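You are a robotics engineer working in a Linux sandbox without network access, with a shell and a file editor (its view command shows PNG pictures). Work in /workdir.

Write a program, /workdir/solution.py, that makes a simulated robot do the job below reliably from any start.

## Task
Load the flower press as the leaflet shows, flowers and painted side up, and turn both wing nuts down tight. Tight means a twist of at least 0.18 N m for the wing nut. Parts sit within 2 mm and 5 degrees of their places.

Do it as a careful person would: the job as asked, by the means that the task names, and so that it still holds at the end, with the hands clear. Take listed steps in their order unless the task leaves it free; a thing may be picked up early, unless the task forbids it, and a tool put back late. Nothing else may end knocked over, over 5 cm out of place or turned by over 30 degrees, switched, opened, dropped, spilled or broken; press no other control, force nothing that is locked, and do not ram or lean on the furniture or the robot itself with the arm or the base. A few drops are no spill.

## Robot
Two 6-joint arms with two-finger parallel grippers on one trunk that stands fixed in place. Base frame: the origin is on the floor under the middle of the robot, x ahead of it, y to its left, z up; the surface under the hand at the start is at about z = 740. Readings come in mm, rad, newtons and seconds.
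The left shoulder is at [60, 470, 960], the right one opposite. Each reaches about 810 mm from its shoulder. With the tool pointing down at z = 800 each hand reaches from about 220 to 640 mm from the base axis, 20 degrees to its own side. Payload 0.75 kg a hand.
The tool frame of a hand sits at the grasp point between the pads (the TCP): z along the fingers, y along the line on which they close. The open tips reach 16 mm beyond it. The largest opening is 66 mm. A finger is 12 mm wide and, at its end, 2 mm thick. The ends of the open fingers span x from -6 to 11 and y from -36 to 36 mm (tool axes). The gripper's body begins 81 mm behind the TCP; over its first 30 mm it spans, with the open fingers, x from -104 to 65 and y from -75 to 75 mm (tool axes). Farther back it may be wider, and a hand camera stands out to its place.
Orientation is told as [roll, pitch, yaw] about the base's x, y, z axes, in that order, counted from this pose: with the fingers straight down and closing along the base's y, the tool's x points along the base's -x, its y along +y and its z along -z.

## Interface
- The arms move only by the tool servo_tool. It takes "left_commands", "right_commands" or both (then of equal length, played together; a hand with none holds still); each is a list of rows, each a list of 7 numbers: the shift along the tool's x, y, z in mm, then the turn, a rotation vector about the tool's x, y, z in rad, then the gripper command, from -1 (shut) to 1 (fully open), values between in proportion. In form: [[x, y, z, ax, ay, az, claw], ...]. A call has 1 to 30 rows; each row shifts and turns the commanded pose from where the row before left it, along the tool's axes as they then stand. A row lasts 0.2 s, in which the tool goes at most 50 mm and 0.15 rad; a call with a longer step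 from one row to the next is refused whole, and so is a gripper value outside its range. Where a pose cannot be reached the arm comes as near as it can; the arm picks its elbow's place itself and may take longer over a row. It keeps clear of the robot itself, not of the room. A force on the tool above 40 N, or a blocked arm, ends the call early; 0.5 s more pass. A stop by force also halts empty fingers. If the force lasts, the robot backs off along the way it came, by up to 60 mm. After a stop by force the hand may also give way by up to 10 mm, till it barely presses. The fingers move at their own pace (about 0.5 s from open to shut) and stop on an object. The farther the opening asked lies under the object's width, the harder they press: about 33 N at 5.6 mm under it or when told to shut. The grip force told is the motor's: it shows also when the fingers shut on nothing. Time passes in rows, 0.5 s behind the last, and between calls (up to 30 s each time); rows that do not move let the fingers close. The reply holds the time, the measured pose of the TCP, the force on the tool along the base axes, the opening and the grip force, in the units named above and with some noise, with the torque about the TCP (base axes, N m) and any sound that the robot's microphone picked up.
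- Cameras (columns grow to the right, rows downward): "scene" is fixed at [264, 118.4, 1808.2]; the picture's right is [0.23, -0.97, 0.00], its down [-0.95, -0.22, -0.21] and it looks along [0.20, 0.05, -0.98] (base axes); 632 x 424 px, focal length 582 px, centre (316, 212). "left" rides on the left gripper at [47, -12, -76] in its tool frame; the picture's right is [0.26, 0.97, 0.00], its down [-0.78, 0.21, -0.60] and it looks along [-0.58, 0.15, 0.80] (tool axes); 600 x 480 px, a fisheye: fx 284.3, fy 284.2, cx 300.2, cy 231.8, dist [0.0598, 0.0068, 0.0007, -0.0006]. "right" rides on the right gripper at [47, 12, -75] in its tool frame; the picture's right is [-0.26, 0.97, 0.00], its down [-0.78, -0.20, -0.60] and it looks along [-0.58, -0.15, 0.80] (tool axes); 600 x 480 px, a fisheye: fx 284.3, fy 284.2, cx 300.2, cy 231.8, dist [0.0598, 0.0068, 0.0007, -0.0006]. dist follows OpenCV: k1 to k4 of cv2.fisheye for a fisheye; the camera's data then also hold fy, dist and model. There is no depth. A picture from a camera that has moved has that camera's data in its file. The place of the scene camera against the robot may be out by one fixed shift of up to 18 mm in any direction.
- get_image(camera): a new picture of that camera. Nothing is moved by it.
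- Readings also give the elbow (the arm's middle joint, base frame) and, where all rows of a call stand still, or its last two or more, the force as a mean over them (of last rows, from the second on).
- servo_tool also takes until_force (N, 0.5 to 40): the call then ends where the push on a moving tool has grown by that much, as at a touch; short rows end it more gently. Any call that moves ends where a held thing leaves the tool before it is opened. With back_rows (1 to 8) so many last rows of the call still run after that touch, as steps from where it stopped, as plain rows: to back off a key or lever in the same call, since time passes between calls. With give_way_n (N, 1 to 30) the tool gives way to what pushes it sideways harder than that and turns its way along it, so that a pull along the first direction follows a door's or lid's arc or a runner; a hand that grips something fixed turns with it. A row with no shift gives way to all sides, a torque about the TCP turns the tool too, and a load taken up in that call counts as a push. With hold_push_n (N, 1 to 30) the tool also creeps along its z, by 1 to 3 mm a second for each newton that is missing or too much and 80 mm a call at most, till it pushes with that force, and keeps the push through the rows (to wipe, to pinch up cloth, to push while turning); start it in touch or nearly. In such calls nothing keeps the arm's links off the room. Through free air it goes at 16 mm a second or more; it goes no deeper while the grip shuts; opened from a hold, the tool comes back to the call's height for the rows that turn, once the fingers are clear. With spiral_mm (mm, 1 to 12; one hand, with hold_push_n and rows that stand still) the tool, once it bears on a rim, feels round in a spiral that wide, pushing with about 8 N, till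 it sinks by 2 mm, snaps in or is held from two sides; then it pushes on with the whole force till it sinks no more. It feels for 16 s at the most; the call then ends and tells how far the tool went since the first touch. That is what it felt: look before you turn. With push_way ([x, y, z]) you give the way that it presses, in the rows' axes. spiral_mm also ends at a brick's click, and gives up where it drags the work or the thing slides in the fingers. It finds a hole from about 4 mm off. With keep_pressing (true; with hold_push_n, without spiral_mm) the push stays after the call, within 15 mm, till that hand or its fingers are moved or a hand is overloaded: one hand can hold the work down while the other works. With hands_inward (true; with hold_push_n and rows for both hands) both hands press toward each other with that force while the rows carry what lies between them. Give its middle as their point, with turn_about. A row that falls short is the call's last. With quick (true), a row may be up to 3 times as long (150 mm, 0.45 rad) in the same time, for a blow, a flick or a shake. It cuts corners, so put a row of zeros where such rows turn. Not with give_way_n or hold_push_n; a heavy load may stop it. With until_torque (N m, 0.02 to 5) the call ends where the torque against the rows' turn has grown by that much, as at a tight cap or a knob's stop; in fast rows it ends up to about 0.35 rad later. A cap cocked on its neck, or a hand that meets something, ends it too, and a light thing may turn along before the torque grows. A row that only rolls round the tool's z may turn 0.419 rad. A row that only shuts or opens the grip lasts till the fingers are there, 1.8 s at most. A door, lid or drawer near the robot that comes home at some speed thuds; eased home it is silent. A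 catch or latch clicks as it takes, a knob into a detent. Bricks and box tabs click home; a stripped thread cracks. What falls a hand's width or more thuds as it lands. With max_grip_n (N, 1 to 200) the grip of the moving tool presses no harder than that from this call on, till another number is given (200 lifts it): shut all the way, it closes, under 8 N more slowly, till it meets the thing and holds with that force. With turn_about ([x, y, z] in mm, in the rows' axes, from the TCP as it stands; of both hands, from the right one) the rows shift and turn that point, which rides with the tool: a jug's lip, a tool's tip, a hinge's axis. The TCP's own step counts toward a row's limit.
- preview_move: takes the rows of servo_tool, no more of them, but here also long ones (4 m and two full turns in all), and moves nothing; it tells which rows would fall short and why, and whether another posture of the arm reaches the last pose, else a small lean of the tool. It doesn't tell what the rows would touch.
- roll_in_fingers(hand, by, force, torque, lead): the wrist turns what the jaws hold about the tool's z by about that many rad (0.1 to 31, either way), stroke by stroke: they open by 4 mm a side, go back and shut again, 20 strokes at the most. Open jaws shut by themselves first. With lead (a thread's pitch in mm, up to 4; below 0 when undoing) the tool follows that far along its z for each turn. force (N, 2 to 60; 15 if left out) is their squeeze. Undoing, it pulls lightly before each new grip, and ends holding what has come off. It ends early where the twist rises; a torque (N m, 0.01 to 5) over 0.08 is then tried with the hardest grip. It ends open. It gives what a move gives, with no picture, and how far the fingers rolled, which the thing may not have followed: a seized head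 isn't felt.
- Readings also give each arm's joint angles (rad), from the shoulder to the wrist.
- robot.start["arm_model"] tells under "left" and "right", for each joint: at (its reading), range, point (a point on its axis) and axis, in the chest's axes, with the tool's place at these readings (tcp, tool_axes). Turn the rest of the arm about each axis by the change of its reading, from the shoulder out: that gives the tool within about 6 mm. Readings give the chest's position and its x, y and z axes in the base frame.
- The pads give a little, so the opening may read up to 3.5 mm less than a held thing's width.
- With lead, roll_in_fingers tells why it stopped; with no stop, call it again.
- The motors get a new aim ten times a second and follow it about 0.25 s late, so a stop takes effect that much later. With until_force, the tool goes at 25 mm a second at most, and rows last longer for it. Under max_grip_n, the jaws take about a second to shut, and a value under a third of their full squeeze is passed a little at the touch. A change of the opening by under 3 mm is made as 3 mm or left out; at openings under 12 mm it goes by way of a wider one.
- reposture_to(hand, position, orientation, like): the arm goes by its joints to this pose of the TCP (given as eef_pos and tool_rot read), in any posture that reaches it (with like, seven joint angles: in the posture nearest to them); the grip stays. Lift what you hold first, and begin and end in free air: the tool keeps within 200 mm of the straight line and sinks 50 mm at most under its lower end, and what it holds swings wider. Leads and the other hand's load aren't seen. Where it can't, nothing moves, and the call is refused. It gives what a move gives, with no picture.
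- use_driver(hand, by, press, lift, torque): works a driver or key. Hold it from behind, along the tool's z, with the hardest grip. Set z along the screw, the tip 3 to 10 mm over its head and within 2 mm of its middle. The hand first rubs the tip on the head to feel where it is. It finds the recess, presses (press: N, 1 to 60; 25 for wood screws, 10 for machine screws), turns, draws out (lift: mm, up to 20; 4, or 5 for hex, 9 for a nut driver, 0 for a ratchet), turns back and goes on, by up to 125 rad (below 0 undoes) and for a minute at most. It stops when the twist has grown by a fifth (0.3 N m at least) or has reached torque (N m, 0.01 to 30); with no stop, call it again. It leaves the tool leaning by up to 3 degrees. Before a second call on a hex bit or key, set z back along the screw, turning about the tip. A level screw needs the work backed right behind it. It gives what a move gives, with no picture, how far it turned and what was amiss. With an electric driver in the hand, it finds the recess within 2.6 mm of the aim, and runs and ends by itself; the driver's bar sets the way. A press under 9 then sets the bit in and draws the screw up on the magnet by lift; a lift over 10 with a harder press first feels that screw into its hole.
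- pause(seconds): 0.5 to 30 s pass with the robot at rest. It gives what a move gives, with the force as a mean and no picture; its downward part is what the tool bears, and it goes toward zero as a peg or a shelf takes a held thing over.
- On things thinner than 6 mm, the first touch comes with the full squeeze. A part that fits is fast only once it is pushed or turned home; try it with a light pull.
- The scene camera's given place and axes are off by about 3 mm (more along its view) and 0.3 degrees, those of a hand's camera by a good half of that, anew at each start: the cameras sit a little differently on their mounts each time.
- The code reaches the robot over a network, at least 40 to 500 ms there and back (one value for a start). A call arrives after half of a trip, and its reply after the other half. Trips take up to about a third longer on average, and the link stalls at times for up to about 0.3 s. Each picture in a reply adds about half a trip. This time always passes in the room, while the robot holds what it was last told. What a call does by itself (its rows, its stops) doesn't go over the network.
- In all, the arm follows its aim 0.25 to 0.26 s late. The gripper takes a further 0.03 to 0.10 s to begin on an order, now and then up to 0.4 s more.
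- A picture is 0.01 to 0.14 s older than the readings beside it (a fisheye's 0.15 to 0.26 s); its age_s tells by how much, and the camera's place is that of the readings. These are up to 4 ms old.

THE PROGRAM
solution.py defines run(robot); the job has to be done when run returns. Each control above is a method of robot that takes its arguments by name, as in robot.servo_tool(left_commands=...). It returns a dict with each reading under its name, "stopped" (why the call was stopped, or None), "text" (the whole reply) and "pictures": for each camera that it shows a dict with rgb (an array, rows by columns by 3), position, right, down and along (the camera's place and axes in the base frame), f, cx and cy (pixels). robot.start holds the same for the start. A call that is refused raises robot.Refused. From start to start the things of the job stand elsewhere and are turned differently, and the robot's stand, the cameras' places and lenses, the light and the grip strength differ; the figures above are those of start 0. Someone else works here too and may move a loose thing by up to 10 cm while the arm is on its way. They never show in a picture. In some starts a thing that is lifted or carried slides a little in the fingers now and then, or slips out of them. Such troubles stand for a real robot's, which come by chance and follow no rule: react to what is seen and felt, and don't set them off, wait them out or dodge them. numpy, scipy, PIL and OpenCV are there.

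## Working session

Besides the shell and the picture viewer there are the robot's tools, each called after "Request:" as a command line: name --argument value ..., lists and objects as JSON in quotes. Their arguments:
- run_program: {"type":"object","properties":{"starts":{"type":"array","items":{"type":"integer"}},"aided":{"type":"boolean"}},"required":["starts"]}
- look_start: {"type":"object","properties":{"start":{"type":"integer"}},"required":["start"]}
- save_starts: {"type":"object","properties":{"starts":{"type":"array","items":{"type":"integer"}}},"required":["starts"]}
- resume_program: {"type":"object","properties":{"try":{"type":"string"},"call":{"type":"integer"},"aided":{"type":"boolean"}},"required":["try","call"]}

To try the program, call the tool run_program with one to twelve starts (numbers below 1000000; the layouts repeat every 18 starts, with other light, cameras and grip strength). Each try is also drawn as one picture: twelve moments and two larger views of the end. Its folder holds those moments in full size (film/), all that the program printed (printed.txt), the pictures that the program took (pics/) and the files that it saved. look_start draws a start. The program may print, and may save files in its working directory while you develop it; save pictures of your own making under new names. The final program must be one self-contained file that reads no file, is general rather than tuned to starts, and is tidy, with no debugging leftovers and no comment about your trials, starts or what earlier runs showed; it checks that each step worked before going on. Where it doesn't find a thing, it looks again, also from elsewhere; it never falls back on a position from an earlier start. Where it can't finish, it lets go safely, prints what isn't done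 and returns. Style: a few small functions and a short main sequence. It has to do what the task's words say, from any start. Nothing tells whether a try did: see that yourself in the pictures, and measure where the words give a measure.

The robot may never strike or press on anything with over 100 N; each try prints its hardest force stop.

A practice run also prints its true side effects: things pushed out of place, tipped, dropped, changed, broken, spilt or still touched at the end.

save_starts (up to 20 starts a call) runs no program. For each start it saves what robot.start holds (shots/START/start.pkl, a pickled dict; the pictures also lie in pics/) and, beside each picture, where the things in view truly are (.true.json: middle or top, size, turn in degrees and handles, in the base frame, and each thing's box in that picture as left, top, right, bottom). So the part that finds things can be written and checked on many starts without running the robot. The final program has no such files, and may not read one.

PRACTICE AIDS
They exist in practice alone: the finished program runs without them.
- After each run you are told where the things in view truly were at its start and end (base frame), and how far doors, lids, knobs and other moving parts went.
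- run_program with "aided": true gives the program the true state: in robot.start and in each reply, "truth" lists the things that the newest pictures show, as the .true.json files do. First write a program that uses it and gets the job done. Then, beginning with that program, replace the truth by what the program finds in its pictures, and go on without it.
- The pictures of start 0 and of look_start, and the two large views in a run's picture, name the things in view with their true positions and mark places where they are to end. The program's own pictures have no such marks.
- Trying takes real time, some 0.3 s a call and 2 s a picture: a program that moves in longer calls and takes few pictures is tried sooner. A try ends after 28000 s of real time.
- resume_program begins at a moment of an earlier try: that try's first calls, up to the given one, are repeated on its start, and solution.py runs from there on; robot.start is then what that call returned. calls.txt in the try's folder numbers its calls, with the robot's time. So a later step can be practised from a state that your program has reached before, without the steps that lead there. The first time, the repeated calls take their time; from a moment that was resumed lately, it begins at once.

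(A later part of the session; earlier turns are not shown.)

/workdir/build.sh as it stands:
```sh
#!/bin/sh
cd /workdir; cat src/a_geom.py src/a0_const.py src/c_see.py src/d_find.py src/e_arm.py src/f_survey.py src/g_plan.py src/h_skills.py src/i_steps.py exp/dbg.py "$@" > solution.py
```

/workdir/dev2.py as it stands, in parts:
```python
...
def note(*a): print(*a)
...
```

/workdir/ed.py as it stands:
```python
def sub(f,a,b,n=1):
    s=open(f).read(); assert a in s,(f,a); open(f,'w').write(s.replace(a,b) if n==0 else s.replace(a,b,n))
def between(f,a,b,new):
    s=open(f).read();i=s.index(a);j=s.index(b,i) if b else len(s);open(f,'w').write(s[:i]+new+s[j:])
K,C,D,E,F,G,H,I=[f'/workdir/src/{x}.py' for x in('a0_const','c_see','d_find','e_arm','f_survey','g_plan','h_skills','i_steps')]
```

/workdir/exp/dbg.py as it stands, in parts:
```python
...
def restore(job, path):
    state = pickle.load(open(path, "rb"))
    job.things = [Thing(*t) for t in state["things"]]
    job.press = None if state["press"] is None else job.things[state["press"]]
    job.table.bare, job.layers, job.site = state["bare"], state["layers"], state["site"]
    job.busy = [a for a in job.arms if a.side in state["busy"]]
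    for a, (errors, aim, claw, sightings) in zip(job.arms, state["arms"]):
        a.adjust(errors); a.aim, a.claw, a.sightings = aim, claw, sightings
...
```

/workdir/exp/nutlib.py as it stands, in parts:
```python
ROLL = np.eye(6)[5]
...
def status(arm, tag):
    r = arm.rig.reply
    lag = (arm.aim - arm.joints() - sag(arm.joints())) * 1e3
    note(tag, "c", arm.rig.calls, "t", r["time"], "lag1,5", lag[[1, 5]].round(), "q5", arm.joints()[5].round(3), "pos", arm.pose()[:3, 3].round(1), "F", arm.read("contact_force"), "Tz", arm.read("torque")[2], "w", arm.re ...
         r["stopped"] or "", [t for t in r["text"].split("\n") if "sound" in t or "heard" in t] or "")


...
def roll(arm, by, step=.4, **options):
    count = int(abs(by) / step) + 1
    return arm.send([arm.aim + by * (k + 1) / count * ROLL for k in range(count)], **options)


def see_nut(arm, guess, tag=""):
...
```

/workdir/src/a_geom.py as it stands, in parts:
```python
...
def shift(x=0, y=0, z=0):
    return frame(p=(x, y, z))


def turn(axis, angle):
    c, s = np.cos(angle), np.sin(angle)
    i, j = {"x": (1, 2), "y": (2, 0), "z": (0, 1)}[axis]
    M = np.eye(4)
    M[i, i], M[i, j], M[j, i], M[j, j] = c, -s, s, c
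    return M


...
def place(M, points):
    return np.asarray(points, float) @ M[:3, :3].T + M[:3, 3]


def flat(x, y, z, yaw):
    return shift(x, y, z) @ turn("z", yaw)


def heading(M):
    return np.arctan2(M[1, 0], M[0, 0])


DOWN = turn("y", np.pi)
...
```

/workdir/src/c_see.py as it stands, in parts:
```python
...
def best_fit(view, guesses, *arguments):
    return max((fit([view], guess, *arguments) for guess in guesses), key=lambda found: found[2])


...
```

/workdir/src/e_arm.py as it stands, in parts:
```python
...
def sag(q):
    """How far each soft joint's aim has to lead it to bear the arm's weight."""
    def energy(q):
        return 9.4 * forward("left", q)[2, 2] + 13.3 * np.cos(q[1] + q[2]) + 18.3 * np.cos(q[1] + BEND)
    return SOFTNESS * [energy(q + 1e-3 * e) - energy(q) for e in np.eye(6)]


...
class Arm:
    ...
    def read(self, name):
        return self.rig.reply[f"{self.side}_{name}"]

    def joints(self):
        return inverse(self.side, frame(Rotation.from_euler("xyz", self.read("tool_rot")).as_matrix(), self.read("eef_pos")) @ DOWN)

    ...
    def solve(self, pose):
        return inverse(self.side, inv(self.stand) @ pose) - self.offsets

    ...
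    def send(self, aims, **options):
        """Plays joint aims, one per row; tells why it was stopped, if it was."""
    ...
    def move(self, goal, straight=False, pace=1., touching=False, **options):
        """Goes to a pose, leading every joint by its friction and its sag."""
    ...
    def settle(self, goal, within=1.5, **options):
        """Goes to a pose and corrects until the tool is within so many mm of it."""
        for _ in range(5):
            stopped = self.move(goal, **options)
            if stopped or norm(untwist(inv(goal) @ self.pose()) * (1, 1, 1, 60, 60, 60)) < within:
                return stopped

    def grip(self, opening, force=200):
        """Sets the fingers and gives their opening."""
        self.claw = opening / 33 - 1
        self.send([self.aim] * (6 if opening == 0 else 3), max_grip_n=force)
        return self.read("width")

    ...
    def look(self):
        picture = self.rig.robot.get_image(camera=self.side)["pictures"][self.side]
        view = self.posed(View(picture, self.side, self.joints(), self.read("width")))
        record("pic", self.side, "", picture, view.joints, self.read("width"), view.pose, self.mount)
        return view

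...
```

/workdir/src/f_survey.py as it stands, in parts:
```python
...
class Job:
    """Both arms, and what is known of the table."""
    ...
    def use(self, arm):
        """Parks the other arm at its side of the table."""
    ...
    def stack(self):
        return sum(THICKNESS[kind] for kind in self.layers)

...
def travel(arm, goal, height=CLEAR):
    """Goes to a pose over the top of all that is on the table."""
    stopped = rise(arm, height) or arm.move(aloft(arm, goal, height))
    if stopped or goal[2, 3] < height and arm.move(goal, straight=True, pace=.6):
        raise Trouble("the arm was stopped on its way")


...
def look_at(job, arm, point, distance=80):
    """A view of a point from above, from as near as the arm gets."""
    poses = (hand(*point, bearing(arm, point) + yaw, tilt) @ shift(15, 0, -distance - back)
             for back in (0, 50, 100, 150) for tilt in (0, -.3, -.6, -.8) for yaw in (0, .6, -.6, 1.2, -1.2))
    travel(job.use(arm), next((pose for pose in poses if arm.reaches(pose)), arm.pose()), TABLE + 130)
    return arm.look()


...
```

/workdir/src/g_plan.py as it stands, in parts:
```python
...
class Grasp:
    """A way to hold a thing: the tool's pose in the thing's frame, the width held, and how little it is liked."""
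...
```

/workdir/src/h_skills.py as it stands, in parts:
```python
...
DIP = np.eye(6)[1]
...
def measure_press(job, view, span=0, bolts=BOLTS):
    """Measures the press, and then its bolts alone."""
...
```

View /workdir/pics/m.png

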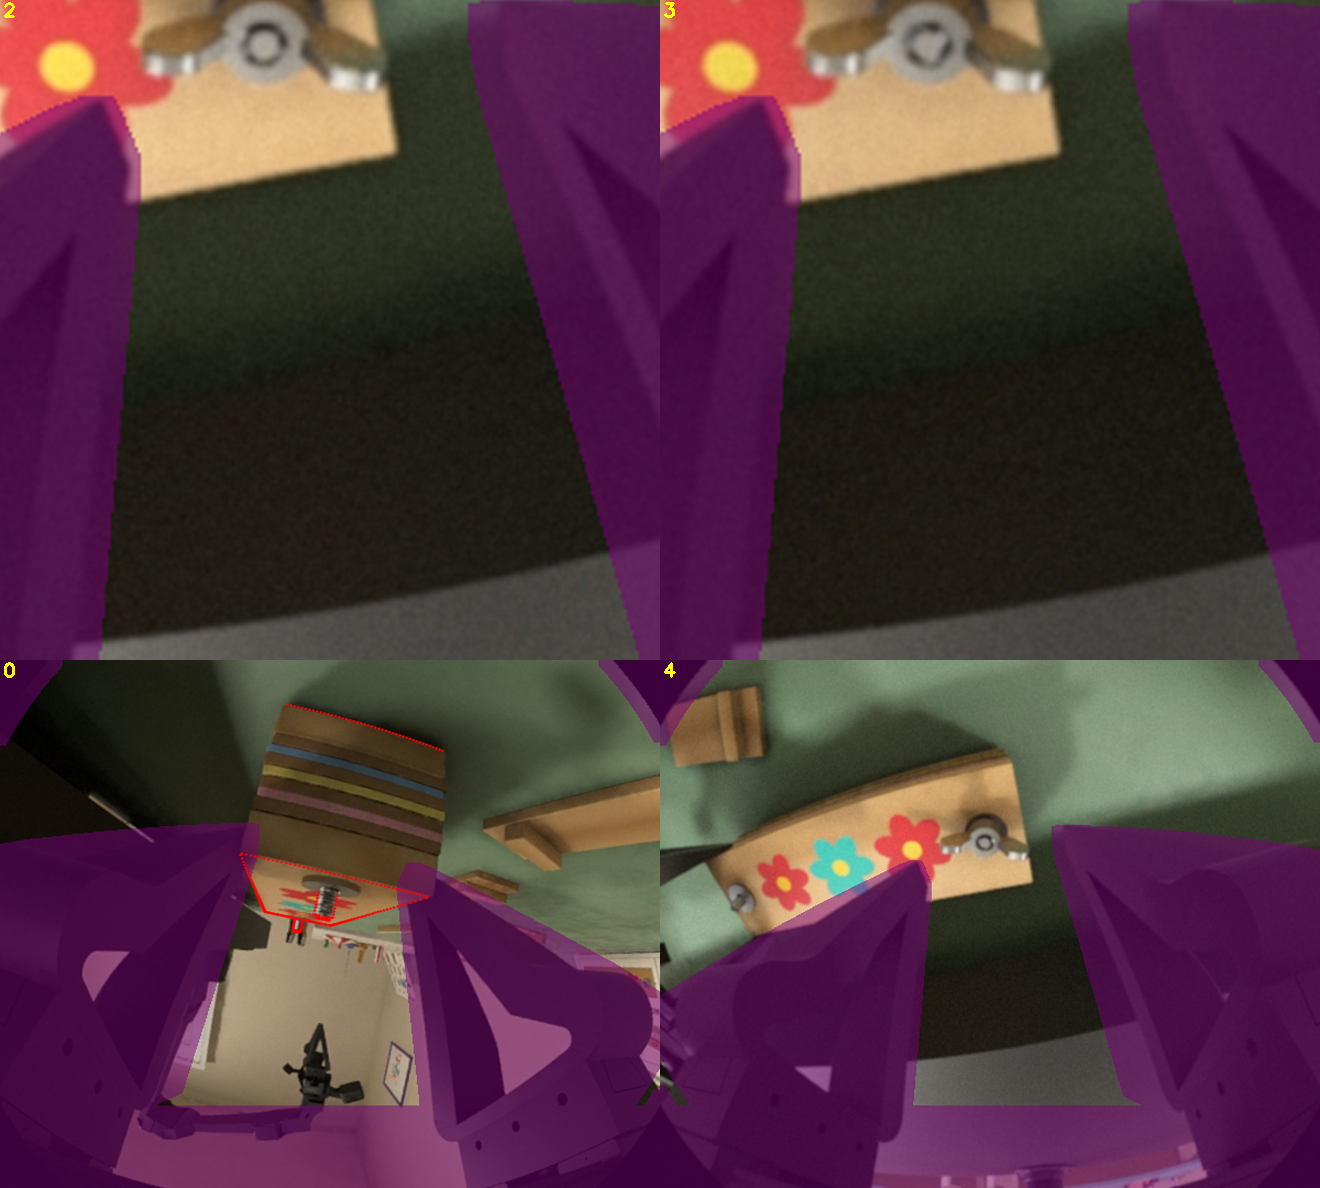

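```bash
cd /workdir
cat > exp/e16.py <<'E'

OPENING = 20


def body(robot):
    job = Job(robot)
    restore(job, "/workdir/runs/019_start8/state_153.pkl")
    holder, arm = job.arms
    arm.aim, arm.claw = arm.joints() + sag(arm.joints()), 48 / 33 - 1
    job.press.pose = flat(272, -1.5, 754, np.radians(85) + np.pi * (job.press.pose[1, 0] < 0))
    bolt = 70 if job.press.pose[1, 0] < 0 else -70
    end = np.sign(bolt)
    grasp = Grasp((-end * 72, 0, job.stack() - 3), 54, 0, 90 - 90 * end, -45)
    job.use(holder).grip(66)
    measure_press(job, look_at(job, holder, place(job.press.pose, (-end * 30, 0, job.stack()))), 6, [-bolt])
    travel(holder, job.press.pose @ grasp.pose @ shift(z=-25))
    holder.settle(job.press.pose @ grasp.pose, 1.2, straight=True, pace=.4)
    note("holder", holder.grip(0, 25))
    holder.send([holder.aim + .012 * DIP] * 2)
    nut = job.press.pose @ shift(bolt, 0, job.stack() + 2)
    goal = flat(*nut[:3, 3] + (0, 0, 20), 0) @ DOWN
    goal = goal @ turn("z", -arm.solve(goal)[5] - 2)
    travel(arm, shift(z=25) @ goal)
    view = arm.look()
    measure_press(job, view, 4, [-bolt])
    nut = job.press.pose @ shift(bolt, 0, job.stack() + 2)
    pose, _, m = best_fit(view, [nut @ turn("z", a) for a in np.arange(0, np.pi, .2)], nut_outline, (1, 1, 1, .01, .01, .2), (4, 3, 2, 2))
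    note("nut", pose[:3, 3], nut[:3, 3], heading(pose), m)
    goal = flat(*pose[:2, 3], nut[2, 3] + 20, heading(pose) + np.pi / 2) @ DOWN
    goal = min((goal, goal @ turn("z", np.pi)), key=lambda M: abs(arm.solve(M)[5] + 1.2))
    arm.settle(goal, 1, straight=True, pace=.4)
    status(arm, "at nut")
    for stroke in range(6):
        arm.grip(OPENING)
        aim = arm.aim + .008 * DIP
        while aim[5] < 2:
            aim = aim + .3 * ROLL
            arm.send([aim - .2 * ROLL, aim - .1 * ROLL, aim])
            if stroke:
                status(arm, f"{stroke}")
            if arm.aim[5] - arm.joints()[5] > .12:
                return
        arm.grip(48)
        roll(arm, -np.pi - .9)
        pose = see_nut(arm, flat(*pose[:3, 3], heading(arm.pose()) + np.pi / 2))
        arm.settle(flat(*goal[:3, 3], heading(arm.pose() @ DOWN)) @ DOWN, 1, pace=.4)
E
python - <<'E'
from ed import *
f='/workdir/exp/nutlib.py'
between(f,'    note(tag, "c"','def seat_nut','''    note(tag, "t", r["time"], "lag", lag[[1, 5]].round(), "q5", arm.joints()[5].round(2), arm.pose()[:3, 3].round(1), "Tz", arm.read("torque")[2], "w", arm.read("width"), arm.read("grip_force"),
         (r["stopped"] or "")[30:60], [t for t in r["text"].split("\\n") if "sound" in t or "heard" in t] or "")


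''')
E
./build.sh exp/nutlib.py exp/e16.py
```

```text
(no output)
```

Request:
resume_program --try "019_start8" --call 634 --aided true

```text
start 8: the program ran to its end; ended at 1307 s after 103 calls; force stops 0; side effects: press lid is still touched; press nut2 is still touched; picture: runs/022_start8/film.png
truly, at the start (base frame, mm): press base middle [551.0, -50.0, 771.0], turned -19.0 degrees; cardboard pad middle [539.0, 163.0, 756.0], turned -17.0 degrees; daisy blotter middle [506.0, -292.0, 755.0], turned -14.0 degrees; cardboard pad middle [488.0, -375.0, 756.0], turned -15.0 degrees; violet blotter middle [621.0, 405.0, 755.0], turned -17.0 degrees; cardboard pad middle [566.0, 244.0, 756.0], turned -18.0 degrees; fern blotter middle [524.0, -209.0, 755.0], turned -13.0 degrees; cardboard pad middle [594.0, 324.0, 756.0], turned -20.0 degrees; painted board middle [557.0, -536.0, 746.0], turned -90.0 degrees; washer middle [370.0, 47.0, 755.0], turned -114.0 degrees; washer middle [396.0, -44.0, 755.0], turned -99.0 degrees; wing nut middle [352.0, 212.0, 747.0], turned 122.0 degrees; wing nut middle [299.0, 102.0, 747.0], turned 69.0 degrees; drying rest middle [497.0, -333.0, 747.0], turned -102.0 degrees; washer rest middle [379.0, 67.0, 747.0], turned -114.0 degrees; washer rest middle [393.0, -65.0, 747.0], turned -99.0 degrees
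truly, at the end (base frame, mm): press base middle [269.0, 3.0, 771.0], turned 76.0 degrees; cardboard pad middle [268.0, 3.0, 776.0], turned -103.0 degrees; daisy blotter middle [268.0, 3.0, 759.0], turned 76.0 degrees; cardboard pad middle [269.0, 2.0, 770.0], turned 76.0 degrees; violet blotter middle [269.0, 3.0, 766.0], turned -103.0 degrees; cardboard pad middle [268.0, 3.0, 763.0], turned -103.0 degrees; fern blotter middle [269.0, 2.0, 773.0], turned 77.0 degrees; painted board middle [268.0, 2.0, 784.0], turned 77.0 degrees; washer middle [284.0, 71.0, 792.0], turned 168.0 degrees; washer middle [253.0, -66.0, 791.0], turned -15.0 degrees; wing nut middle [340.0, 208.0, 749.0], turned 136.0 degrees; wing nut middle [252.0, -65.0, 801.0], turned 61.0 degrees; washer rest middle [379.0, 67.0, 747.0], turned -114.0 degrees; washer rest middle [393.0, -65.0, 747.0], turned -99.0 degrees; drying rest middle [580.0, 284.0, 747.0], turned -109.0 degrees; drying rest middle [497.0, -333.0, 747.0], turned -103.0 degrees
EXCEPTION, see notes
```

```bash
cd /workdir && grep -v '^stopped' runs/022_start8/notes.txt | cut -c1-170 | head -90
```

```text
press [ 1.62 -0.45  1.11  0.12 -1.12 -9.91] [-0.68  0.18  0.   -0.03 -0.11 -0.05] 0.7 0.54
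holder 53.6
press [  0.45   0.27   0.15  -0.93  -1.69 -13.26] [-0.26  0.11  0.01 -0.01  0.03 -0.03] 0.69 0.55
nut [264.99 -71.33 793.05] [264.29 -72.22 793.  ] -0.4238256666659012 0.7833333333333333
at nut t 1198.6 lag [-1.  2.] q5 -0.07 [264.5 -70.9 812.7] Tz 0.02 w 47.7 0.1  
  nut  [264.8 -71.3 793.2] in tool [-0.1 -1.3 19.5] yaw 1.45 0.59 [([275.0, -2.0, 771.0], 84.0), ([268.0, -72.0, 802.0], -11.0)]
1 t 1216.7 lag [7. 8.] q5 -1.7 [265.4 -71.3 812.9] Tz 0.08 w 19.9 0.1  
1 t 1217.9 lag [8. 8.] q5 -1.41 [265.2 -72.  813.1] Tz 0.05 w 19.9 0.0  
1 t 1219.0 lag [ 8. 14.] q5 -1.11 [264.8 -71.7 813.2] Tz 0.12 w 20.2 1.1  
1 t 1220.2 lag [ 8. 11.] q5 -0.81 [265.  -71.4 813.1] Tz 0.09 w 20.1 1.1  
1 t 1221.4 lag [ 9. 12.] q5 -0.51 [265.5 -71.  813.2] Tz 0.14 w 20.1 0.9  
1 t 1222.8 lag [8. 4.] q5 -0.2 [265.5 -71.8 813.2] Tz -0.01 w 20.0 0.6  
1 t 1224.0 lag [9. 7.] q5 0.1 [265.9 -71.8 813.4] Tz 0.02 w 20.2 0.3  
1 t 1225.2 lag [ 9. 14.] q5 0.39 [265.9 -71.9 813.3] Tz 0.07 w 20.2 1.1  
1 t 1226.3 lag [ 9. 10.] q5 0.69 [265.9 -72.1 813.2] Tz 0.07 w 20.2 0.7  
1 t 1227.6 lag [ 9. 10.] q5 0.99 [265.9 -72.3 813.2] Tz 0.06 w 20.2 1.5  
1 t 1228.8 lag [8. 6.] q5 1.3 [266.2 -72.4 813.1] Tz 0.09 w 20.2 1.1  
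1 t 1230.0 lag [8. 3.] q5 1.6 [266.  -72.8 813. ] Tz 0.06 w 20.2 1.0  
1 t 1231.2 lag [ 8. 10.] q5 1.89 [265.5 -73.4 812.9] Tz 0.1 w 20.2 1.2  
1 t 1232.4 lag [ 8. 11.] q5 2.19 [265.  -73.6 812.9] Tz -0.01 w 20.2 0.7  
  nut  [264.6 -71.7 793.4] in tool [-0.7 -0.7 19.7] yaw 1.27 0.56 [([274.0, -3.0, 771.0], 84.0), ([267.0, -72.0, 802.0], 160.0)]
2 t 1240.8 lag [ 9. 10.] q5 -1.54 [264.8 -71.6 812.9] Tz 0.07 w 20.2 0.1  
2 t 1242.0 lag [8. 8.] q5 -1.23 [264.9 -71.7 812.9] Tz 0.1 w 20.2 0.0  
2 t 1243.2 lag [ 9. 10.] q5 -0.94 [264.9 -71.3 812.9] Tz 0.08 w 20.4 0.4  
2 t 1244.5 lag [10.  2.] q5 -0.63 [264.6 -72.4 813.2] Tz -0.01 w 20.3 0.3  
2 t 1245.7 lag [10. 13.] q5 -0.34 [265.  -72.  813.1] Tz 0.02 w 20.4 0.8  
2 t 1246.8 lag [9. 9.] q5 -0.04 [265.4 -72.  813.2] Tz 0.04 w 20.5 0.5  
2 t 1248.0 lag [ 9. 10.] q5 0.26 [265.5 -72.6 813.3] Tz 0.06 w 20.5 0.5  
2 t 1249.7 lag [9. 8.] q5 0.56 [265.3 -72.6 813.3] Tz 0.14 w 19.9 1.5  
2 t 1250.9 lag [ 9. 11.] q5 0.86 [265.3 -72.6 813.2] Tz 0.11 w 19.9 1.2  
2 t 1252.1 lag [ 9. 14.] q5 1.16 [265.3 -72.6 813.2] Tz 0.03 w 20.0 1.6  
2 t 1253.3 lag [ 8. 10.] q5 1.46 [265.2 -72.9 813.2] Tz 0.12 w 20.0 1.3  
2 t 1254.5 lag [ 9. 12.] q5 1.76 [265.1 -73.3 813.1] Tz 0.05 w 20.1 1.4  
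2 t 1255.7 lag [8. 9.] q5 2.06 [264.8 -73.7 813.1] Tz 0.11 w 20.0 2.1  
  nut  [264.  -72.4 793.5] in tool [-1.1  0.1 19.6] yaw 1.45 0.52 [([274.0, -3.0, 771.0], 84.0), ([266.0, -72.0, 801.0], -11.0)]
3 t 1264.2 lag [ 9. 12.] q5 -1.67 [264.2 -71.9 813.5] Tz 0.07 w 20.0 0.2  
3 t 1265.4 lag [9. 9.] q5 -1.36 [264.1 -71.8 813.5] Tz 0.07 w 20.0 0.0  
3 t 1266.6 lag [ 8. 12.] q5 -1.07 [264.2 -70.7 813.2] Tz 0.03 w 20.4 1.4  
3 t 1268.0 lag [8. 8.] q5 -0.76 [264.4 -71.  813.2] Tz 0.0 w 20.3 0.5  
3 t 1269.2 lag [9. 8.] q5 -0.46 [264.8 -71.2 813.3] Tz 0.03 w 20.4 0.7  
3 t 1270.4 lag [ 9. 15.] q5 -0.17 [264.7 -71.6 813.3] Tz 0.05 w 20.5 1.4  
3 t 1272.2 lag [10.  4.] q5 0.14 [264.3 -71.3 813.1] Tz -0.01 w 20.1 0.0  
3 t 1273.4 lag [ 9. 16.] q5 0.43 [265.1 -72.1 813.4] Tz 0.09 w 20.5 0.4  
3 t 1275.1 lag [ 9. 11.] q5 0.73 [265.2 -72.2 813.3] Tz 0.09 w 20.1 1.3  
3 t 1276.3 lag [ 9. 15.] q5 1.03 [265.3 -72.4 813.2] Tz 0.15 w 20.3 2.3  
3 t 1277.5 lag [ 9. 10.] q5 1.33 [265.3 -73.  813.1] Tz 0.11 w 20.4 2.3  
3 t 1278.6 lag [ 9. 15.] q5 1.63 [265.  -73.5 813.1] Tz 0.18 w 20.4 2.5  
3 t 1279.8 lag [ 9. 17.] q5 1.93 [264.5 -73.8 813.2] Tz 0.13 w 20.4 2.9  
3 t 1281.1 lag [ 9. 15.] q5 2.23 [264.4 -73.9 812.7] Tz 0.2 w 20.4 2.2  
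  nut  [264.3 -72.6 793.6] in tool [-0.5 -0.8 19.4] yaw 1.27 0.59 [([274.0, -3.0, 771.0], 84.0), ([266.0, -73.0, 801.0], 160.0)]
4 t 1292.8 lag [8. 5.] q5 -1.49 [265.4 -70.7 813.4] Tz 0.05 w 20.4 0.0  
4 t 1294.0 lag [10.  3.] q5 -1.19 [264.5 -71.1 813.5] Tz -0.03 w 20.4 0.1  
4 t 1295.8 lag [10.  3.] q5 -0.89 [265.4 -71.6 813.3] Tz 0.04 w 18.0 3.7  
4 t 1297.5 lag [9. 8.] q5 -0.59 [264.  -71.  813.2] Tz 0.05 w 20.1 0.1  
4 t 1299.5 lag [9. 1.] q5 -0.28 [264.9 -70.8 813.2] Tz -0.02 w 20.4 0.5  
4 t 1301.2 lag [9. 3.] q5 0.01 [264.9 -71.  813.2] Tz 0.06 w 19.5 1.8  
4 t 1302.4 lag [ 9. 15.] q5 0.3 [264.7 -71.4 813.2] Tz 0.11 w 19.6 2.1  
4 t 1303.6 lag [ 9. 11.] q5 0.6 [265.  -71.8 813.1] Tz 0.14 w 19.8 3.4  
4 t 1305.3 lag [ 8. 71.] q5 0.84 [260.5 -69.6 813. ] Tz 1.05 w 23.2 21.2  
4 t 1306.7 lag [23.  0.] q5 0.97 [250.5 -66.1 813.1] Tz 0.64 w 23.0 22.3  the arm was blocked; the comm 
Traceback (most recent call last):
  File "solution.py", line 1099, in run
    try: body(robot)
         ~~~~^^^^^^^
  File "solution.py", line 1183, in body
    arm.send([aim - .2 * ROLL, aim - .1 * ROLL, aim])
    ~~~~~~~~^^^^^^^^^^^^^^^^^^^^^^^^^^^^^^^^^^^^^^^^^
  File "solution.py", line 447, in send
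    stopped = self.rig.call("servo_tool", **{self.side + "_commands": rows[first:first + 30]}, **options)
  File "solution.py", line 398, in call
    self.reply = getattr(self.robot, control)(**arguments)
                 ~~~~~~~~~~~~~~~~~~~~~~~~~~~~^^^^^^^^^^^^^
  File "solution.py", line 1091, in call
    return getattr(self.robot, name)(**arguments)
           ~~~~~~~~~~~~~~~~~~~~~~~~~^^^^^^^^^^^^^
Refused: row 1 steps farther than a row can; nothing moved
```

```bash
cd /workdir
python - <<'E'
from ed import *
f='/workdir/exp/nutlib.py'
sub(f,'''[t for t in r["text"].split("\\n") if "sound" in t or "heard" in t] or "")''','''[t for t in r["text"].split("\\n") if not t.startswith(("time", "left", "right", "chest", "stopped"))] or "")''')
s=open('/workdir/exp/e16.py').read()
i=s.index('    for stroke in range(6):')
s=s[:i]+'''    for stroke in range(7):
        arm.grip(0, 15)
        aim = arm.aim + .008 * DIP
        stopped = None
        while aim[5] < 2 and not (stopped and "torque" in stopped):
            aim[5] = arm.aim[5]
            stopped = arm.send([aim + k * .1 * ROLL for k in range(1, 11)], until_torque=.2)
            status(arm, f"{stroke}")
            aim[5] = arm.aim[5]
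        if stopped and "torque" in stopped:
            note(stopped)
            break
        arm.grip(48)
        roll(arm, -1 - arm.aim[5] + (arm.aim[5] - np.pi))
        pose = see_nut(arm, flat(*pose[:3, 3], heading(arm.pose()) + np.pi / 2))
        arm.settle(flat(*goal[:3, 3], heading(arm.pose() @ DOWN)) @ DOWN, 1, pace=.4)
    arm.grip(0, 200)
    for k in range(30):
        aim = aim + .02 * ROLL
        stopped = arm.send([aim])
        status(arm, "T")
        if stopped and "blocked" in stopped:
            break
'''
s=s.replace("roll(arm, -1 - arm.aim[5] + (arm.aim[5] - np.pi))","roll(arm, -np.pi - .9)").replace("while aim[5] < 2 and","while aim[5] < 1.6 and").replace("[aim + k * .1 * ROLL for k in range(1, 11)]","[aim + k * .1 * ROLL for k in range(1, min(11, int((2.3 - aim[5]) / .1)))]")
open('/workdir/exp/e17.py','w').write(s)
E
./build.sh exp/nutlib.py exp/e17.py
```

```text
(no output)
```

Request:
resume_program --try "019_start8" --call 634 --aided true

```text
start 8: the program ran to its end; ended at 1386 s after 108 calls; force stops 0; side effects: press lid is still touched; press nut2 is still touched; picture: runs/023_start8/film.png
truly, at the start (base frame, mm): press base middle [551.0, -50.0, 771.0], turned -19.0 degrees; cardboard pad middle [539.0, 163.0, 756.0], turned -17.0 degrees; daisy blotter middle [506.0, -292.0, 755.0], turned -14.0 degrees; cardboard pad middle [488.0, -375.0, 756.0], turned -15.0 degrees; violet blotter middle [621.0, 405.0, 755.0], turned -17.0 degrees; cardboard pad middle [566.0, 244.0, 756.0], turned -18.0 degrees; fern blotter middle [524.0, -209.0, 755.0], turned -13.0 degrees; cardboard pad middle [594.0, 324.0, 756.0], turned -20.0 degrees; painted board middle [557.0, -536.0, 746.0],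 turned -90.0 degrees; washer middle [370.0, 47.0, 755.0], turned -114.0 degrees; washer middle [396.0, -44.0, 755.0], turned -99.0 degrees; wing nut middle [352.0, 212.0, 747.0], turned 122.0 degrees; wing nut middle [299.0, 102.0, 747.0], turned 69.0 degrees; drying rest middle [497.0, -333.0, 747.0], turned -102.0 degrees; washer rest middle [379.0, 67.0, 747.0], turned -114.0 degrees; washer rest middle [393.0, -65.0, 747.0], turned -99.0 degrees
truly, at the end (base frame, mm): press base middle [265.0, 0.0, 773.0], turned 83.0 degrees; cardboard pad middle [265.0, -1.0, 778.0], turned -98.0 degrees; daisy blotter middle [264.0, 1.0, 761.0], turned 83.0 degrees; cardboard pad middle [265.0, 0.0, 771.0], turned 82.0 degrees; violet blotter middle [265.0, 1.0, 768.0], turned -97.0 degrees; cardboard pad middle [264.0, 1.0, 764.0], turned -97.0 degrees; fern blotter middle [265.0, 0.0, 774.0], turned 82.0 degrees; cardboard pad middle [265.0, 1.0, 757.0], turned -97.0 degrees; painted board middle [265.0, -1.0, 786.0], turned 82.0 degrees; washer middle [274.0, 69.0, 794.0], turned 174.0 degrees; washer middle [256.0, -70.0, 791.0], turned -8.0 degrees; wing nut middle [340.0, 208.0, 749.0], turned 136.0 degrees; wing nut middle [255.0, -70.0, 801.0], turned 19.0 degrees; washer rest middle [379.0, 67.0, 747.0], turned -114.0 degrees; washer rest middle [393.0, -65.0, 747.0], turned -99.0 degrees; drying rest middle [497.0, -333.0, 747.0], turned -103.0 degrees
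EXCEPTION, see notes
```

```bash
cd /workdir && cat runs/023_start8/notes.txt | cut -c1-190 | tail -n +5 | head -80
```

```text
at nut t 1197.4 lag [-0.  4.] q5 -0.08 [264.7 -71.5 813. ] Tz 0.03 w 47.7 0.2  
0 t 1203.5 lag [ 8. 10.] q5 0.91 [265.1 -71.7 813.5] Tz 0.12 w 13.2 13.5  
0 t 1206.2 lag [ 8. 13.] q5 1.91 [265.1 -71.5 813.4] Tz 0.08 w 13.2 13.0  
  nut  [265.5 -71.7 793.2] in tool [-0.8 -0.1 20.8] yaw 1.78 0.38 [([275.0, -2.0, 771.0], 84.0), ([268.0, -72.0, 802.0], -48.0)]
1 t 1225.0 lag [8. 5.] q5 -1.1 [265.2 -72.2 813.4] Tz 0.06 w 12.3 15.9  
1 t 1227.6 lag [8. 7.] q5 -0.11 [264.9 -72.2 813.5] Tz 0.11 w 12.3 15.9  
1 t 1230.1 lag [ 7. 10.] q5 0.89 [264.4 -71.8 813.7] Tz 0.1 w 12.3 15.9  
1 t 1232.7 lag [ 6. 10.] q5 1.89 [264.4 -71.3 813.8] Tz 0.09 w 12.3 16.2  
  nut  [265.6 -72.  793.3] in tool [ 0.4  1.3 20. ] yaw 1.79 0.3 [([275.0, -3.0, 771.0], 84.0), ([268.0, -72.0, 802.0], 111.0)]
stopped right stopped in row 10 (right hand): the held thing left the tool; the commanded pose is now the measured one []
2 t 1244.8 lag [23.  0.] q5 -1.19 [262.7 -71.3 813.1] Tz -0.03 w 12.8 14.4 : the held thing left the tool 
2 t 1247.4 lag [ 7. 13.] q5 -0.2 [265.  -70.5 813.4] Tz 0.1 w 12.5 12.7  
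2 t 1250.0 lag [8. 7.] q5 0.8 [266.3 -72.3 813.4] Tz 0.06 w 12.5 13.2  
2 t 1252.6 lag [9. 9.] q5 1.8 [267.2 -73.9 813.3] Tz 0.14 w 12.5 13.4  
  nut  [265.3 -71.8 793.3] in tool [-0.3  0.7 20.8] yaw 1.86 0.28 [([274.0, -3.0, 771.0], 84.0), ([267.0, -72.0, 801.0], -62.0)]
stopped right stopped in row 3 (right hand): the held thing left the tool; the commanded pose is now the measured one []
3 t 1271.8 lag [31.  2.] q5 -1.23 [270.6 -76.6 814.6] Tz 0.17 w 4.6 16.8  
3 t 1274.8 lag [30. 15.] q5 -0.24 [271.2 -80.2 813.9] Tz 0.22 w 8.7 17.9  
3 t 1278.8 lag [32.  7.] q5 0.77 [264.8 -80.8 813.6] Tz 0.14 w 7.7 14.6  
3 t 1281.8 lag [32.  1.] q5 1.77 [257.4 -73.2 813.6] Tz 0.06 w 7.7 14.4  
  nut  [265.8 -71.8 793.3] in tool [-3.9 -2.8 21.1] yaw 1.58 0.24 [([279.0, 1.0, 771.0], 88.0), ([277.0, -69.0, 801.0], -126.0)]
4 t 1302.0 lag [11.  9.] q5 -1.25 [261.3 -65.5 815.7] Tz 0.17 w 12.4 16.5  
4 t 1304.6 lag [11. 17.] q5 -0.26 [262.2 -65.3 816. ] Tz 0.1 w 12.4 16.0  
4 t 1307.2 lag [12. 15.] q5 0.75 [267.1 -69.9 815.8] Tz 0.15 w 12.3 16.3  
4 t 1310.3 lag [11. 22.] q5 1.74 [267. -74. 815.] Tz 0.42 w 13.7 16.7  
  nut  [265.1 -72.2 793.2] in tool [-0.4  1.  21.8] yaw 1.62 0.39 [([271.0, -1.0, 771.0], 84.0), ([264.0, -71.0, 801.0], -7.0)]
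5 t 1329.1 lag [10. 10.] q5 -1.27 [268.8 -72.7 814.5] Tz 0.14 w 7.2 17.6  
5 t 1332.6 lag [11.  7.] q5 -0.27 [270.  -77.  814.2] Tz 0.1 w 6.9 15.8  
stopped right stopped in row 4 (right hand): the held thing left the tool; the commanded pose is now the measured one []
5 t 1334.3 lag [23.  0.] q5 0.09 [266.4 -75.4 814.5] Tz -0.06 w 0.0 25.8  the held thing left the tool; 
5 t 1338.1 lag [13. 11.] q5 1.08 [270.2 -75.6 815.2] Tz 0.0 w 0.0 25.5  
5 t 1341.0 lag [12. 13.] q5 2.08 [270.4 -76.8 815.2] Tz 0.1 w 0.0 25.7  
  nut  [264.6 -72.8 793.3] in tool [-0.1  3.2 22.9] yaw 1.61 0.24 [([268.0, -1.0, 771.0], 83.0), ([259.0, -71.0, 801.0], 34.0)]
6 t 1361.0 lag [11.  8.] q5 -0.95 [268.5 -72.7 815.1] Tz 0.06 w 6.3 16.6  
stopped right stopped in row 7 (right hand): the held thing left the tool; the commanded pose is now the measured one []
6 t 1363.6 lag [23.  0.] q5 -0.36 [266.4 -74.2 815.7] Tz -0.06 w 0.0 25.2  the held thing left the tool; 
6 t 1368.1 lag [15.  8.] q5 0.63 [265.7 -73.4 816.1] Tz 0.08 w 0.0 25.7  
6 t 1370.7 lag [15. 10.] q5 1.63 [267.4 -73.3 816.1] Tz 0.09 w 0.0 25.9  
  nut  [263.6 -73.4 793.4] in tool [-4.7  3.  26. ] yaw 1.72 0.16 [([263.0, 5.0, 772.0], 81.0), ([252.0, -64.0, 801.0], 50.0)]
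Traceback (most recent call last):
  File "solution.py", line 1099, in run
    try: body(robot)
         ~~~~^^^^^^^
  File "solution.py", line 1197, in body
    stopped = arm.send([aim])
  File "solution.py", line 447, in send
    stopped = self.rig.call("servo_tool", **{self.side + "_commands": rows[first:first + 30]}, **options)
  File "solution.py", line 398, in call
    self.reply = getattr(self.robot, control)(**arguments)
                 ~~~~~~~~~~~~~~~~~~~~~~~~~~~~^^^^^^^^^^^^^
  File "solution.py", line 1091, in call
    return getattr(self.robot, name)(**arguments)
           ~~~~~~~~~~~~~~~~~~~~~~~~~^^^^^^^^^^^^^
Refused: row 1 steps farther than a row can; nothing moved
```

```bash
cd /workdir
python - <<'E'
s=open('/workdir/exp/e16.py').read()
i=s.index('    for stroke in range(6):')
s=s[:i]+'''    for stroke in range(7):
        arm.grip(OPENING)
        aim = arm.aim + .008 * DIP
        while aim[5] < 2.1:
            step = .6 if stroke < 4 else .3 if aim[5] < -1.3 else .06
            aim = aim + step * ROLL
            count = int(abs(aim - arm.aim).max() / .15) + 1
            stopped = arm.send([arm.aim + (aim - arm.aim) * (k + 1) / count for k in range(count)])
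            if stroke > 2:
                status(arm, f"{stroke}")
            if arm.aim[5] - arm.joints()[5] > .07 or stopped and "blocked" in stopped:
                see_nut(arm, flat(*pose[:3, 3], heading(arm.pose()) + .9))
                return
        arm.grip(48)
        roll(arm, -np.pi - .9)
        see_nut(arm, flat(*pose[:3, 3], heading(arm.pose()) + np.pi / 2))
        arm.move(flat(*goal[:3, 3], heading(arm.pose() @ DOWN)) @ DOWN, pace=.4)
'''
open('/workdir/exp/e18.py','w').write(s)
from ed import *
f='/workdir/exp/nutlib.py'
sub(f,'arm.pose()[:3, 3].round(1), "Tz"','"Tz"')
E
./build.sh exp/nutlib.py exp/e18.py
```

```text
(no output)
```

Request:
resume_program --try "019_start8" --call 634 --aided true

```text
start 8: the program ran to its end; ended at 1432 s after 248 calls; force stops 0; side effects: press lid is still touched; picture: runs/024_start8/film.png
truly, at the start (base frame, mm): press base middle [551.0, -50.0, 771.0], turned -19.0 degrees; cardboard pad middle [539.0, 163.0, 756.0], turned -17.0 degrees; daisy blotter middle [506.0, -292.0, 755.0], turned -14.0 degrees; cardboard pad middle [488.0, -375.0, 756.0], turned -15.0 degrees; violet blotter middle [621.0, 405.0, 755.0], turned -17.0 degrees; cardboard pad middle [566.0, 244.0, 756.0], turned -18.0 degrees; fern blotter middle [524.0, -209.0, 755.0], turned -13.0 degrees; cardboard pad middle [594.0, 324.0, 756.0], turned -20.0 degrees; painted board middle [557.0, -536.0, 746.0], turned -90.0 degrees; washer middle [370.0, 47.0, 755.0], turned -114.0 degrees; washer middle [396.0, -44.0, 755.0], turned -99.0 degrees; wing nut middle [352.0, 212.0, 747.0], turned 122.0 degrees; wing nut middle [299.0, 102.0, 747.0], turned 69.0 degrees; drying rest middle [497.0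, -333.0, 747.0], turned -102.0 degrees; washer rest middle [379.0, 67.0, 747.0], turned -114.0 degrees; washer rest middle [393.0, -65.0, 747.0], turned -99.0 degrees
truly, at the end (base frame, mm): press base middle [284.0, -1.0, 772.0], turned 88.0 degrees; cardboard pad middle [283.0, -1.0, 777.0], turned -91.0 degrees; daisy blotter middle [283.0, -1.0, 760.0], turned 88.0 degrees; cardboard pad middle [284.0, -2.0, 771.0], turned 88.0 degrees; violet blotter middle [284.0, -1.0, 767.0], turned -91.0 degrees; cardboard pad middle [283.0, 0.0, 764.0], turned -91.0 degrees; fern blotter middle [284.0, -2.0, 774.0], turned 88.0 degrees; painted board middle [284.0, -2.0, 785.0], turned 89.0 degrees; washer middle [286.0, 69.0, 793.0], turned 180.0 degrees; washer middle [283.0, -71.0, 791.0], turned -5.0 degrees; wing nut middle [340.0, 208.0, 749.0], turned 136.0 degrees; wing nut middle [282.0, -71.0, 801.0], turned 82.0 degrees; washer rest middle [379.0, 67.0, 747.0], turned -114.0 degrees; washer rest middle [393.0, -65.0, 747.0], turned -99.0 degrees; drying rest middle [497.0, -333.0, 747.0], turned -103.0 degrees; drying rest middle [580.0, 284.0, 747.0], turned -109.0 degrees
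```

```bash
cd /workdir && cat runs/024_start8/notes.txt | cut -c1-170 | tail -n +5 | sed 's/ lag / /; s/ t 1/ /' | head -120
```

```text
at nut 200.2 [1. 2.] q5 -0.08 Tz 0.04 w 47.7 0.1  
  nut  [264.6 -71.3 793.1] in tool [-1.7  0.5 20.3] yaw 1.04 0.66 [([275.0, -2.0, 771.0], 84.0), ([268.0, -72.0, 802.0], -33.0)]
  nut  [264.2 -71.2 793.1] in tool [-1.6 -0.2 19.9] yaw 0.86 0.76 [([274.0, -2.0, 771.0], 84.0), ([267.0, -72.0, 802.0], 136.0)]
  nut  [265.1 -71.6 793. ] in tool [-1.1 -0.1 19.6] yaw 0.8 0.65 [([274.0, -2.0, 771.0], 84.0), ([267.0, -72.0, 801.0], -46.0)]
3 255.2 [8. 2.] q5 -0.75 Tz 0.03 w 19.5 0.0  
3 256.8 [ 8. 12.] q5 -0.16 Tz 0.17 w 19.9 1.8  
3 258.6 [8. 6.] q5 0.44 Tz 0.03 w 20.1 2.4  
3 260.1 [8. 6.] q5 1.04 Tz 0.07 w 20.2 3.0  
3 261.7 [6. 6.] q5 1.64 Tz 0.14 w 20.3 2.6  
3 263.5 [6. 8.] q5 2.24 Tz 0.14 w 20.4 3.2  
  nut  [265. -71. 793.] in tool [-0.7 -0.6 19.7] yaw 1.27 0.62 [([274.0, -2.0, 771.0], 84.0), ([267.0, -72.0, 801.0], 160.0)]
4 272.0 [8. 5.] q5 -1.48 Tz -0.01 w 20.4 0.1  
4 273.2 [8. 0.] q5 -1.18 Tz 0.07 w 20.4 0.2  
4 274.0 [9. 1.] q5 -1.12 Tz -0.02 w 20.4 0.0  
4 274.8 [8. 5.] q5 -1.06 Tz 0.06 w 20.4 0.1  
4 275.6 [7. 3.] q5 -1.0 Tz 0.11 w 20.4 0.1  
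4 276.4 [7. 3.] q5 -0.94 Tz 0.01 w 20.7 0.9  
4 277.2 [9. 9.] q5 -0.89 Tz 0.1 w 20.6 0.3  
4 278.5 [ 9. -3.] q5 -0.81 Tz 0.04 w 21.2 0.0  
4 279.2 [ 9. -6.] q5 -0.75 Tz -0.02 w 21.3 0.5  
4 280.5 [9. 5.] q5 -0.7 Tz 0.2 w 19.5 3.5  
4 281.4 [9. 7.] q5 -0.64 Tz 0.12 w 19.4 2.8  
4 282.2 [7. 8.] q5 -0.59 Tz 0.19 w 19.5 3.0  
4 283.0 [8. 3.] q5 -0.52 Tz 0.14 w 19.4 2.6  
4 283.8 [9. 9.] q5 -0.47 Tz 0.2 w 19.4 3.4  
4 284.6 [ 8. 10.] q5 -0.41 Tz 0.16 w 19.4 3.5  
4 285.3 [ 8. 10.] q5 -0.35 Tz 0.18 w 19.5 2.9  
4 286.1 [10.  5.] q5 -0.28 Tz 0.18 w 19.5 3.7  
4 286.9 [9. 4.] q5 -0.22 Tz 0.17 w 19.1 2.3  
4 287.7 [ 9. 12.] q5 -0.17 Tz 0.17 w 19.2 2.3  
4 288.5 [ 9. 13.] q5 -0.11 Tz 0.22 w 19.3 2.5  
4 289.3 [ 9. 12.] q5 -0.05 Tz 0.17 w 19.3 2.6  
4 290.0 [ 9. 13.] q5 0.01 Tz 0.22 w 19.3 2.8  
4 290.8 [ 9. 11.] q5 0.07 Tz 0.22 w 19.3 2.7  
4 291.6 [8. 7.] q5 0.14 Tz 0.21 w 19.3 2.6  
4 292.4 [ 9. 12.] q5 0.19 Tz 0.22 w 19.3 3.2  
4 293.2 [ 9. 10.] q5 0.25 Tz 0.16 w 19.3 2.5  
4 294.0 [8. 8.] q5 0.31 Tz 0.16 w 19.3 2.8  
4 294.7 [9. 8.] q5 0.38 Tz 0.19 w 19.3 2.2  
4 295.5 [9. 8.] q5 0.43 Tz 0.19 w 19.3 2.2  
4 296.5 [ 8. 12.] q5 0.49 Tz 0.18 w 19.4 3.1  
4 297.3 [ 8. 13.] q5 0.55 Tz 0.21 w 19.5 3.2  
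4 298.1 [ 7. 26.] q5 0.6 Tz 0.33 w 20.4 6.0  
4 299.4 [ 8. 29.] q5 0.65 Tz 0.56 w 21.8 10.5  
4 300.7 [ 8. 66.] q5 0.68 Tz 1.1 w 22.3 17.1  
4 302.0 [ 8. 25.] q5 0.78 Tz 0.43 w 24.0 14.8  
4 302.8 [ 8. 28.] q5 0.83 Tz 0.42 w 24.1 15.1  
4 303.6 [ 8. 29.] q5 0.89 Tz 0.47 w 24.0 13.9  
4 304.3 [ 8. 15.] q5 0.97 Tz 0.31 w 24.0 14.5  
4 305.1 [ 8. 21.] q5 1.02 Tz 0.33 w 22.8 10.2  
4 306.5 [ 8. -1.] q5 1.1 Tz 0.06 w 21.8 14.9  
4 307.9 [7. 1.] q5 1.16 Tz 0.03 w 21.2 8.8  
4 308.7 [7. 7.] q5 1.22 Tz 0.09 w 20.9 7.4  
stopped right stopped in row 1 (right hand): the held thing left the tool; the commanded pose is now the measured one []
4 310.1 [23.  0.] q5 1.28 Tz 0.02 w 18.7 0.3  the held thing left the tool; 
4 311.1 [ 8. -1.] q5 1.34 Tz 0.02 w 20.9 0.1  
4 311.9 [8. 7.] q5 1.4 Tz 0.08 w 21.1 0.1  
4 312.7 [8. 5.] q5 1.46 Tz 0.02 w 21.0 0.1  
4 313.5 [ 9. 16.] q5 1.51 Tz 0.18 w 21.2 0.3  
4 314.2 [9. 9.] q5 1.57 Tz 0.07 w 21.2 0.1  
4 315.0 [10.  6.] q5 1.64 Tz 0.08 w 21.2 0.3  
4 315.8 [10. 11.] q5 1.69 Tz 0.15 w 21.2 0.2  
4 316.6 [10.  7.] q5 1.76 Tz 0.15 w 21.2 0.4  
4 317.4 [10. 11.] q5 1.81 Tz 0.14 w 21.2 0.1  
4 318.2 [11.  9.] q5 1.87 Tz 0.11 w 21.1 0.0  
4 318.9 [10. 11.] q5 1.93 Tz 0.11 w 21.1 0.1  
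4 319.7 [11. 12.] q5 1.99 Tz 0.13 w 21.0 0.1  
4 320.5 [10. 15.] q5 2.05 Tz 0.17 w 20.8 0.0  
4 321.3 [10.  9.] q5 2.11 Tz 0.03 w 20.9 0.1  
  nut  [264.4 -70.8 793.1] in tool [-2.3  2.  22.8] yaw 1.32 0.14 [([284.0, 1.0, 771.0], 87.0), ([281.0, -69.0, 801.0], 81.0)]
5 329.8 [12.  4.] q5 -1.61 Tz 0.04 w 20.0 1.2  
5 330.9 [12.  1.] q5 -1.31 Tz 0.11 w 19.9 0.4  
5 332.1 [13.  6.] q5 -1.01 Tz 0.03 w 19.7 0.0  
5 332.9 [14. 11.] q5 -0.96 Tz 0.02 w 19.6 0.2  
5 333.7 [13.  1.] q5 -0.89 Tz -0.02 w 19.7 0.0  
5 334.5 [13.  7.] q5 -0.83 Tz 0.05 w 19.7 0.0  
5 335.2 [14.  8.] q5 -0.77 Tz 0.01 w 19.8 0.0  
5 336.0 [14.  6.] q5 -0.71 Tz 0.05 w 19.9 0.0  
5 336.8 [15.  6.] q5 -0.65 Tz 0.08 w 19.8 0.0  
5 337.6 [14.  5.] q5 -0.59 Tz 0.04 w 19.6 0.1  
5 338.4 [14.  4.] q5 -0.53 Tz 0.01 w 19.7 0.0  
5 339.2 [15.  5.] q5 -0.47 Tz 0.1 w 19.9 0.1  
5 340.0 [14.  5.] q5 -0.41 Tz 0.1 w 19.6 0.1  
5 340.7 [15.  6.] q5 -0.35 Tz 0.08 w 19.7 0.0  
5 341.5 [15.  5.] q5 -0.29 Tz 0.07 w 19.6 0.1  
5 342.5 [15. -4.] q5 -0.22 Tz -0.03 w 19.5 0.0  
5 343.3 [16. -5.] q5 -0.16 Tz -0.03 w 19.6 0.1  
5 344.1 [16.  6.] q5 -0.11 Tz 0.06 w 19.7 0.0  
5 344.8 [16.  8.] q5 -0.05 Tz 0.11 w 19.6 0.1  
5 345.8 [15. -1.] q5 0.02 Tz -0.05 w 19.7 0.0  
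5 346.6 [15. -3.] q5 0.08 Tz -0.03 w 19.9 0.1  
5 347.4 [16.  1.] q5 0.13 Tz -0.02 w 19.9 0.2  
5 348.2 [15. -3.] q5 0.2 Tz -0.03 w 19.9 0.0  
5 349.0 [16. -3.] q5 0.26 Tz -0.03 w 19.9 0.1  
5 349.8 [16.  4.] q5 0.31 Tz 0.07 w 19.9 0.1  
5 350.5 [17.  0.] q5 0.38 Tz -0.06 w 19.9 0.1  
5 351.3 [17.  4.] q5 0.43 Tz 0.11 w 19.8 0.0  
5 352.1 [17.  4.] q5 0.49 Tz 0.0 w 19.7 0.1  
5 352.9 [17.  3.] q5 0.55 Tz -0.01 w 19.7 0.0  
5 353.7 [17.  9.] q5 0.61 Tz 0.12 w 19.7 0.0  
5 354.5 [16.  9.] q5 0.67 Tz 0.1 w 19.7 0.0  
5 355.2 [17. 10.] q5 0.73 Tz 0.09 w 19.7 0.1  
5 356.1 [16.  1.] q5 0.79 Tz -0.02 w 19.8 0.1  
5 357.0 [17. -2.] q5 0.86 Tz -0.05 w 19.9 0.0  
5 357.8 [17.  2.] q5 0.91 Tz -0.06 w 19.9 0.2  
5 358.6 [17.  6.] q5 0.97 Tz 0.1 w 19.9 0.1  
5 359.4 [17.  7.] q5 1.03 Tz 0.07 w 19.9 0.0  
5 360.1 [17. 12.] q5 1.08 Tz 0.05 w 19.9 0.1  
5 360.9 [17.  7.] q5 1.15 Tz 0.1 w 19.9 0.0  
5 361.7 [17.  9.] q5 1.21 Tz 0.08 w 19.9 0.1  
5 362.5 [17.  2.] q5 1.27 Tz -0.03 w 19.9 0.1  
5 363.3 [18.  6.] q5 1.33 Tz 0.09 w 19.9 0.1  
5 364.1 [18. -2.] q5 1.4 Tz -0.01 w 19.9 0.2  
5 364.9 [19.  2.] q5 1.45 Tz 0.01 w 19.9 0.1  
5 365.6 [19.  2.] q5 1.51 Tz -0.07 w 19.9 0.0  
5 366.4 [19. -4.] q5 1.58 Tz -0.02 w 19.9 0.0  
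5 367.2 [19.  5.] q5 1.63 Tz 0.09 w 19.9 0.0  
5 368.0 [18.  1.] q5 1.69 Tz 0.1 w 19.7 0.0  
5 368.8 [19.  3.] q5 1.75 Tz 0.08 w 19.9 0.1  
5 369.6 [18.  7.] q5 1.81 Tz 0.09 w 19.6 0.0  
```

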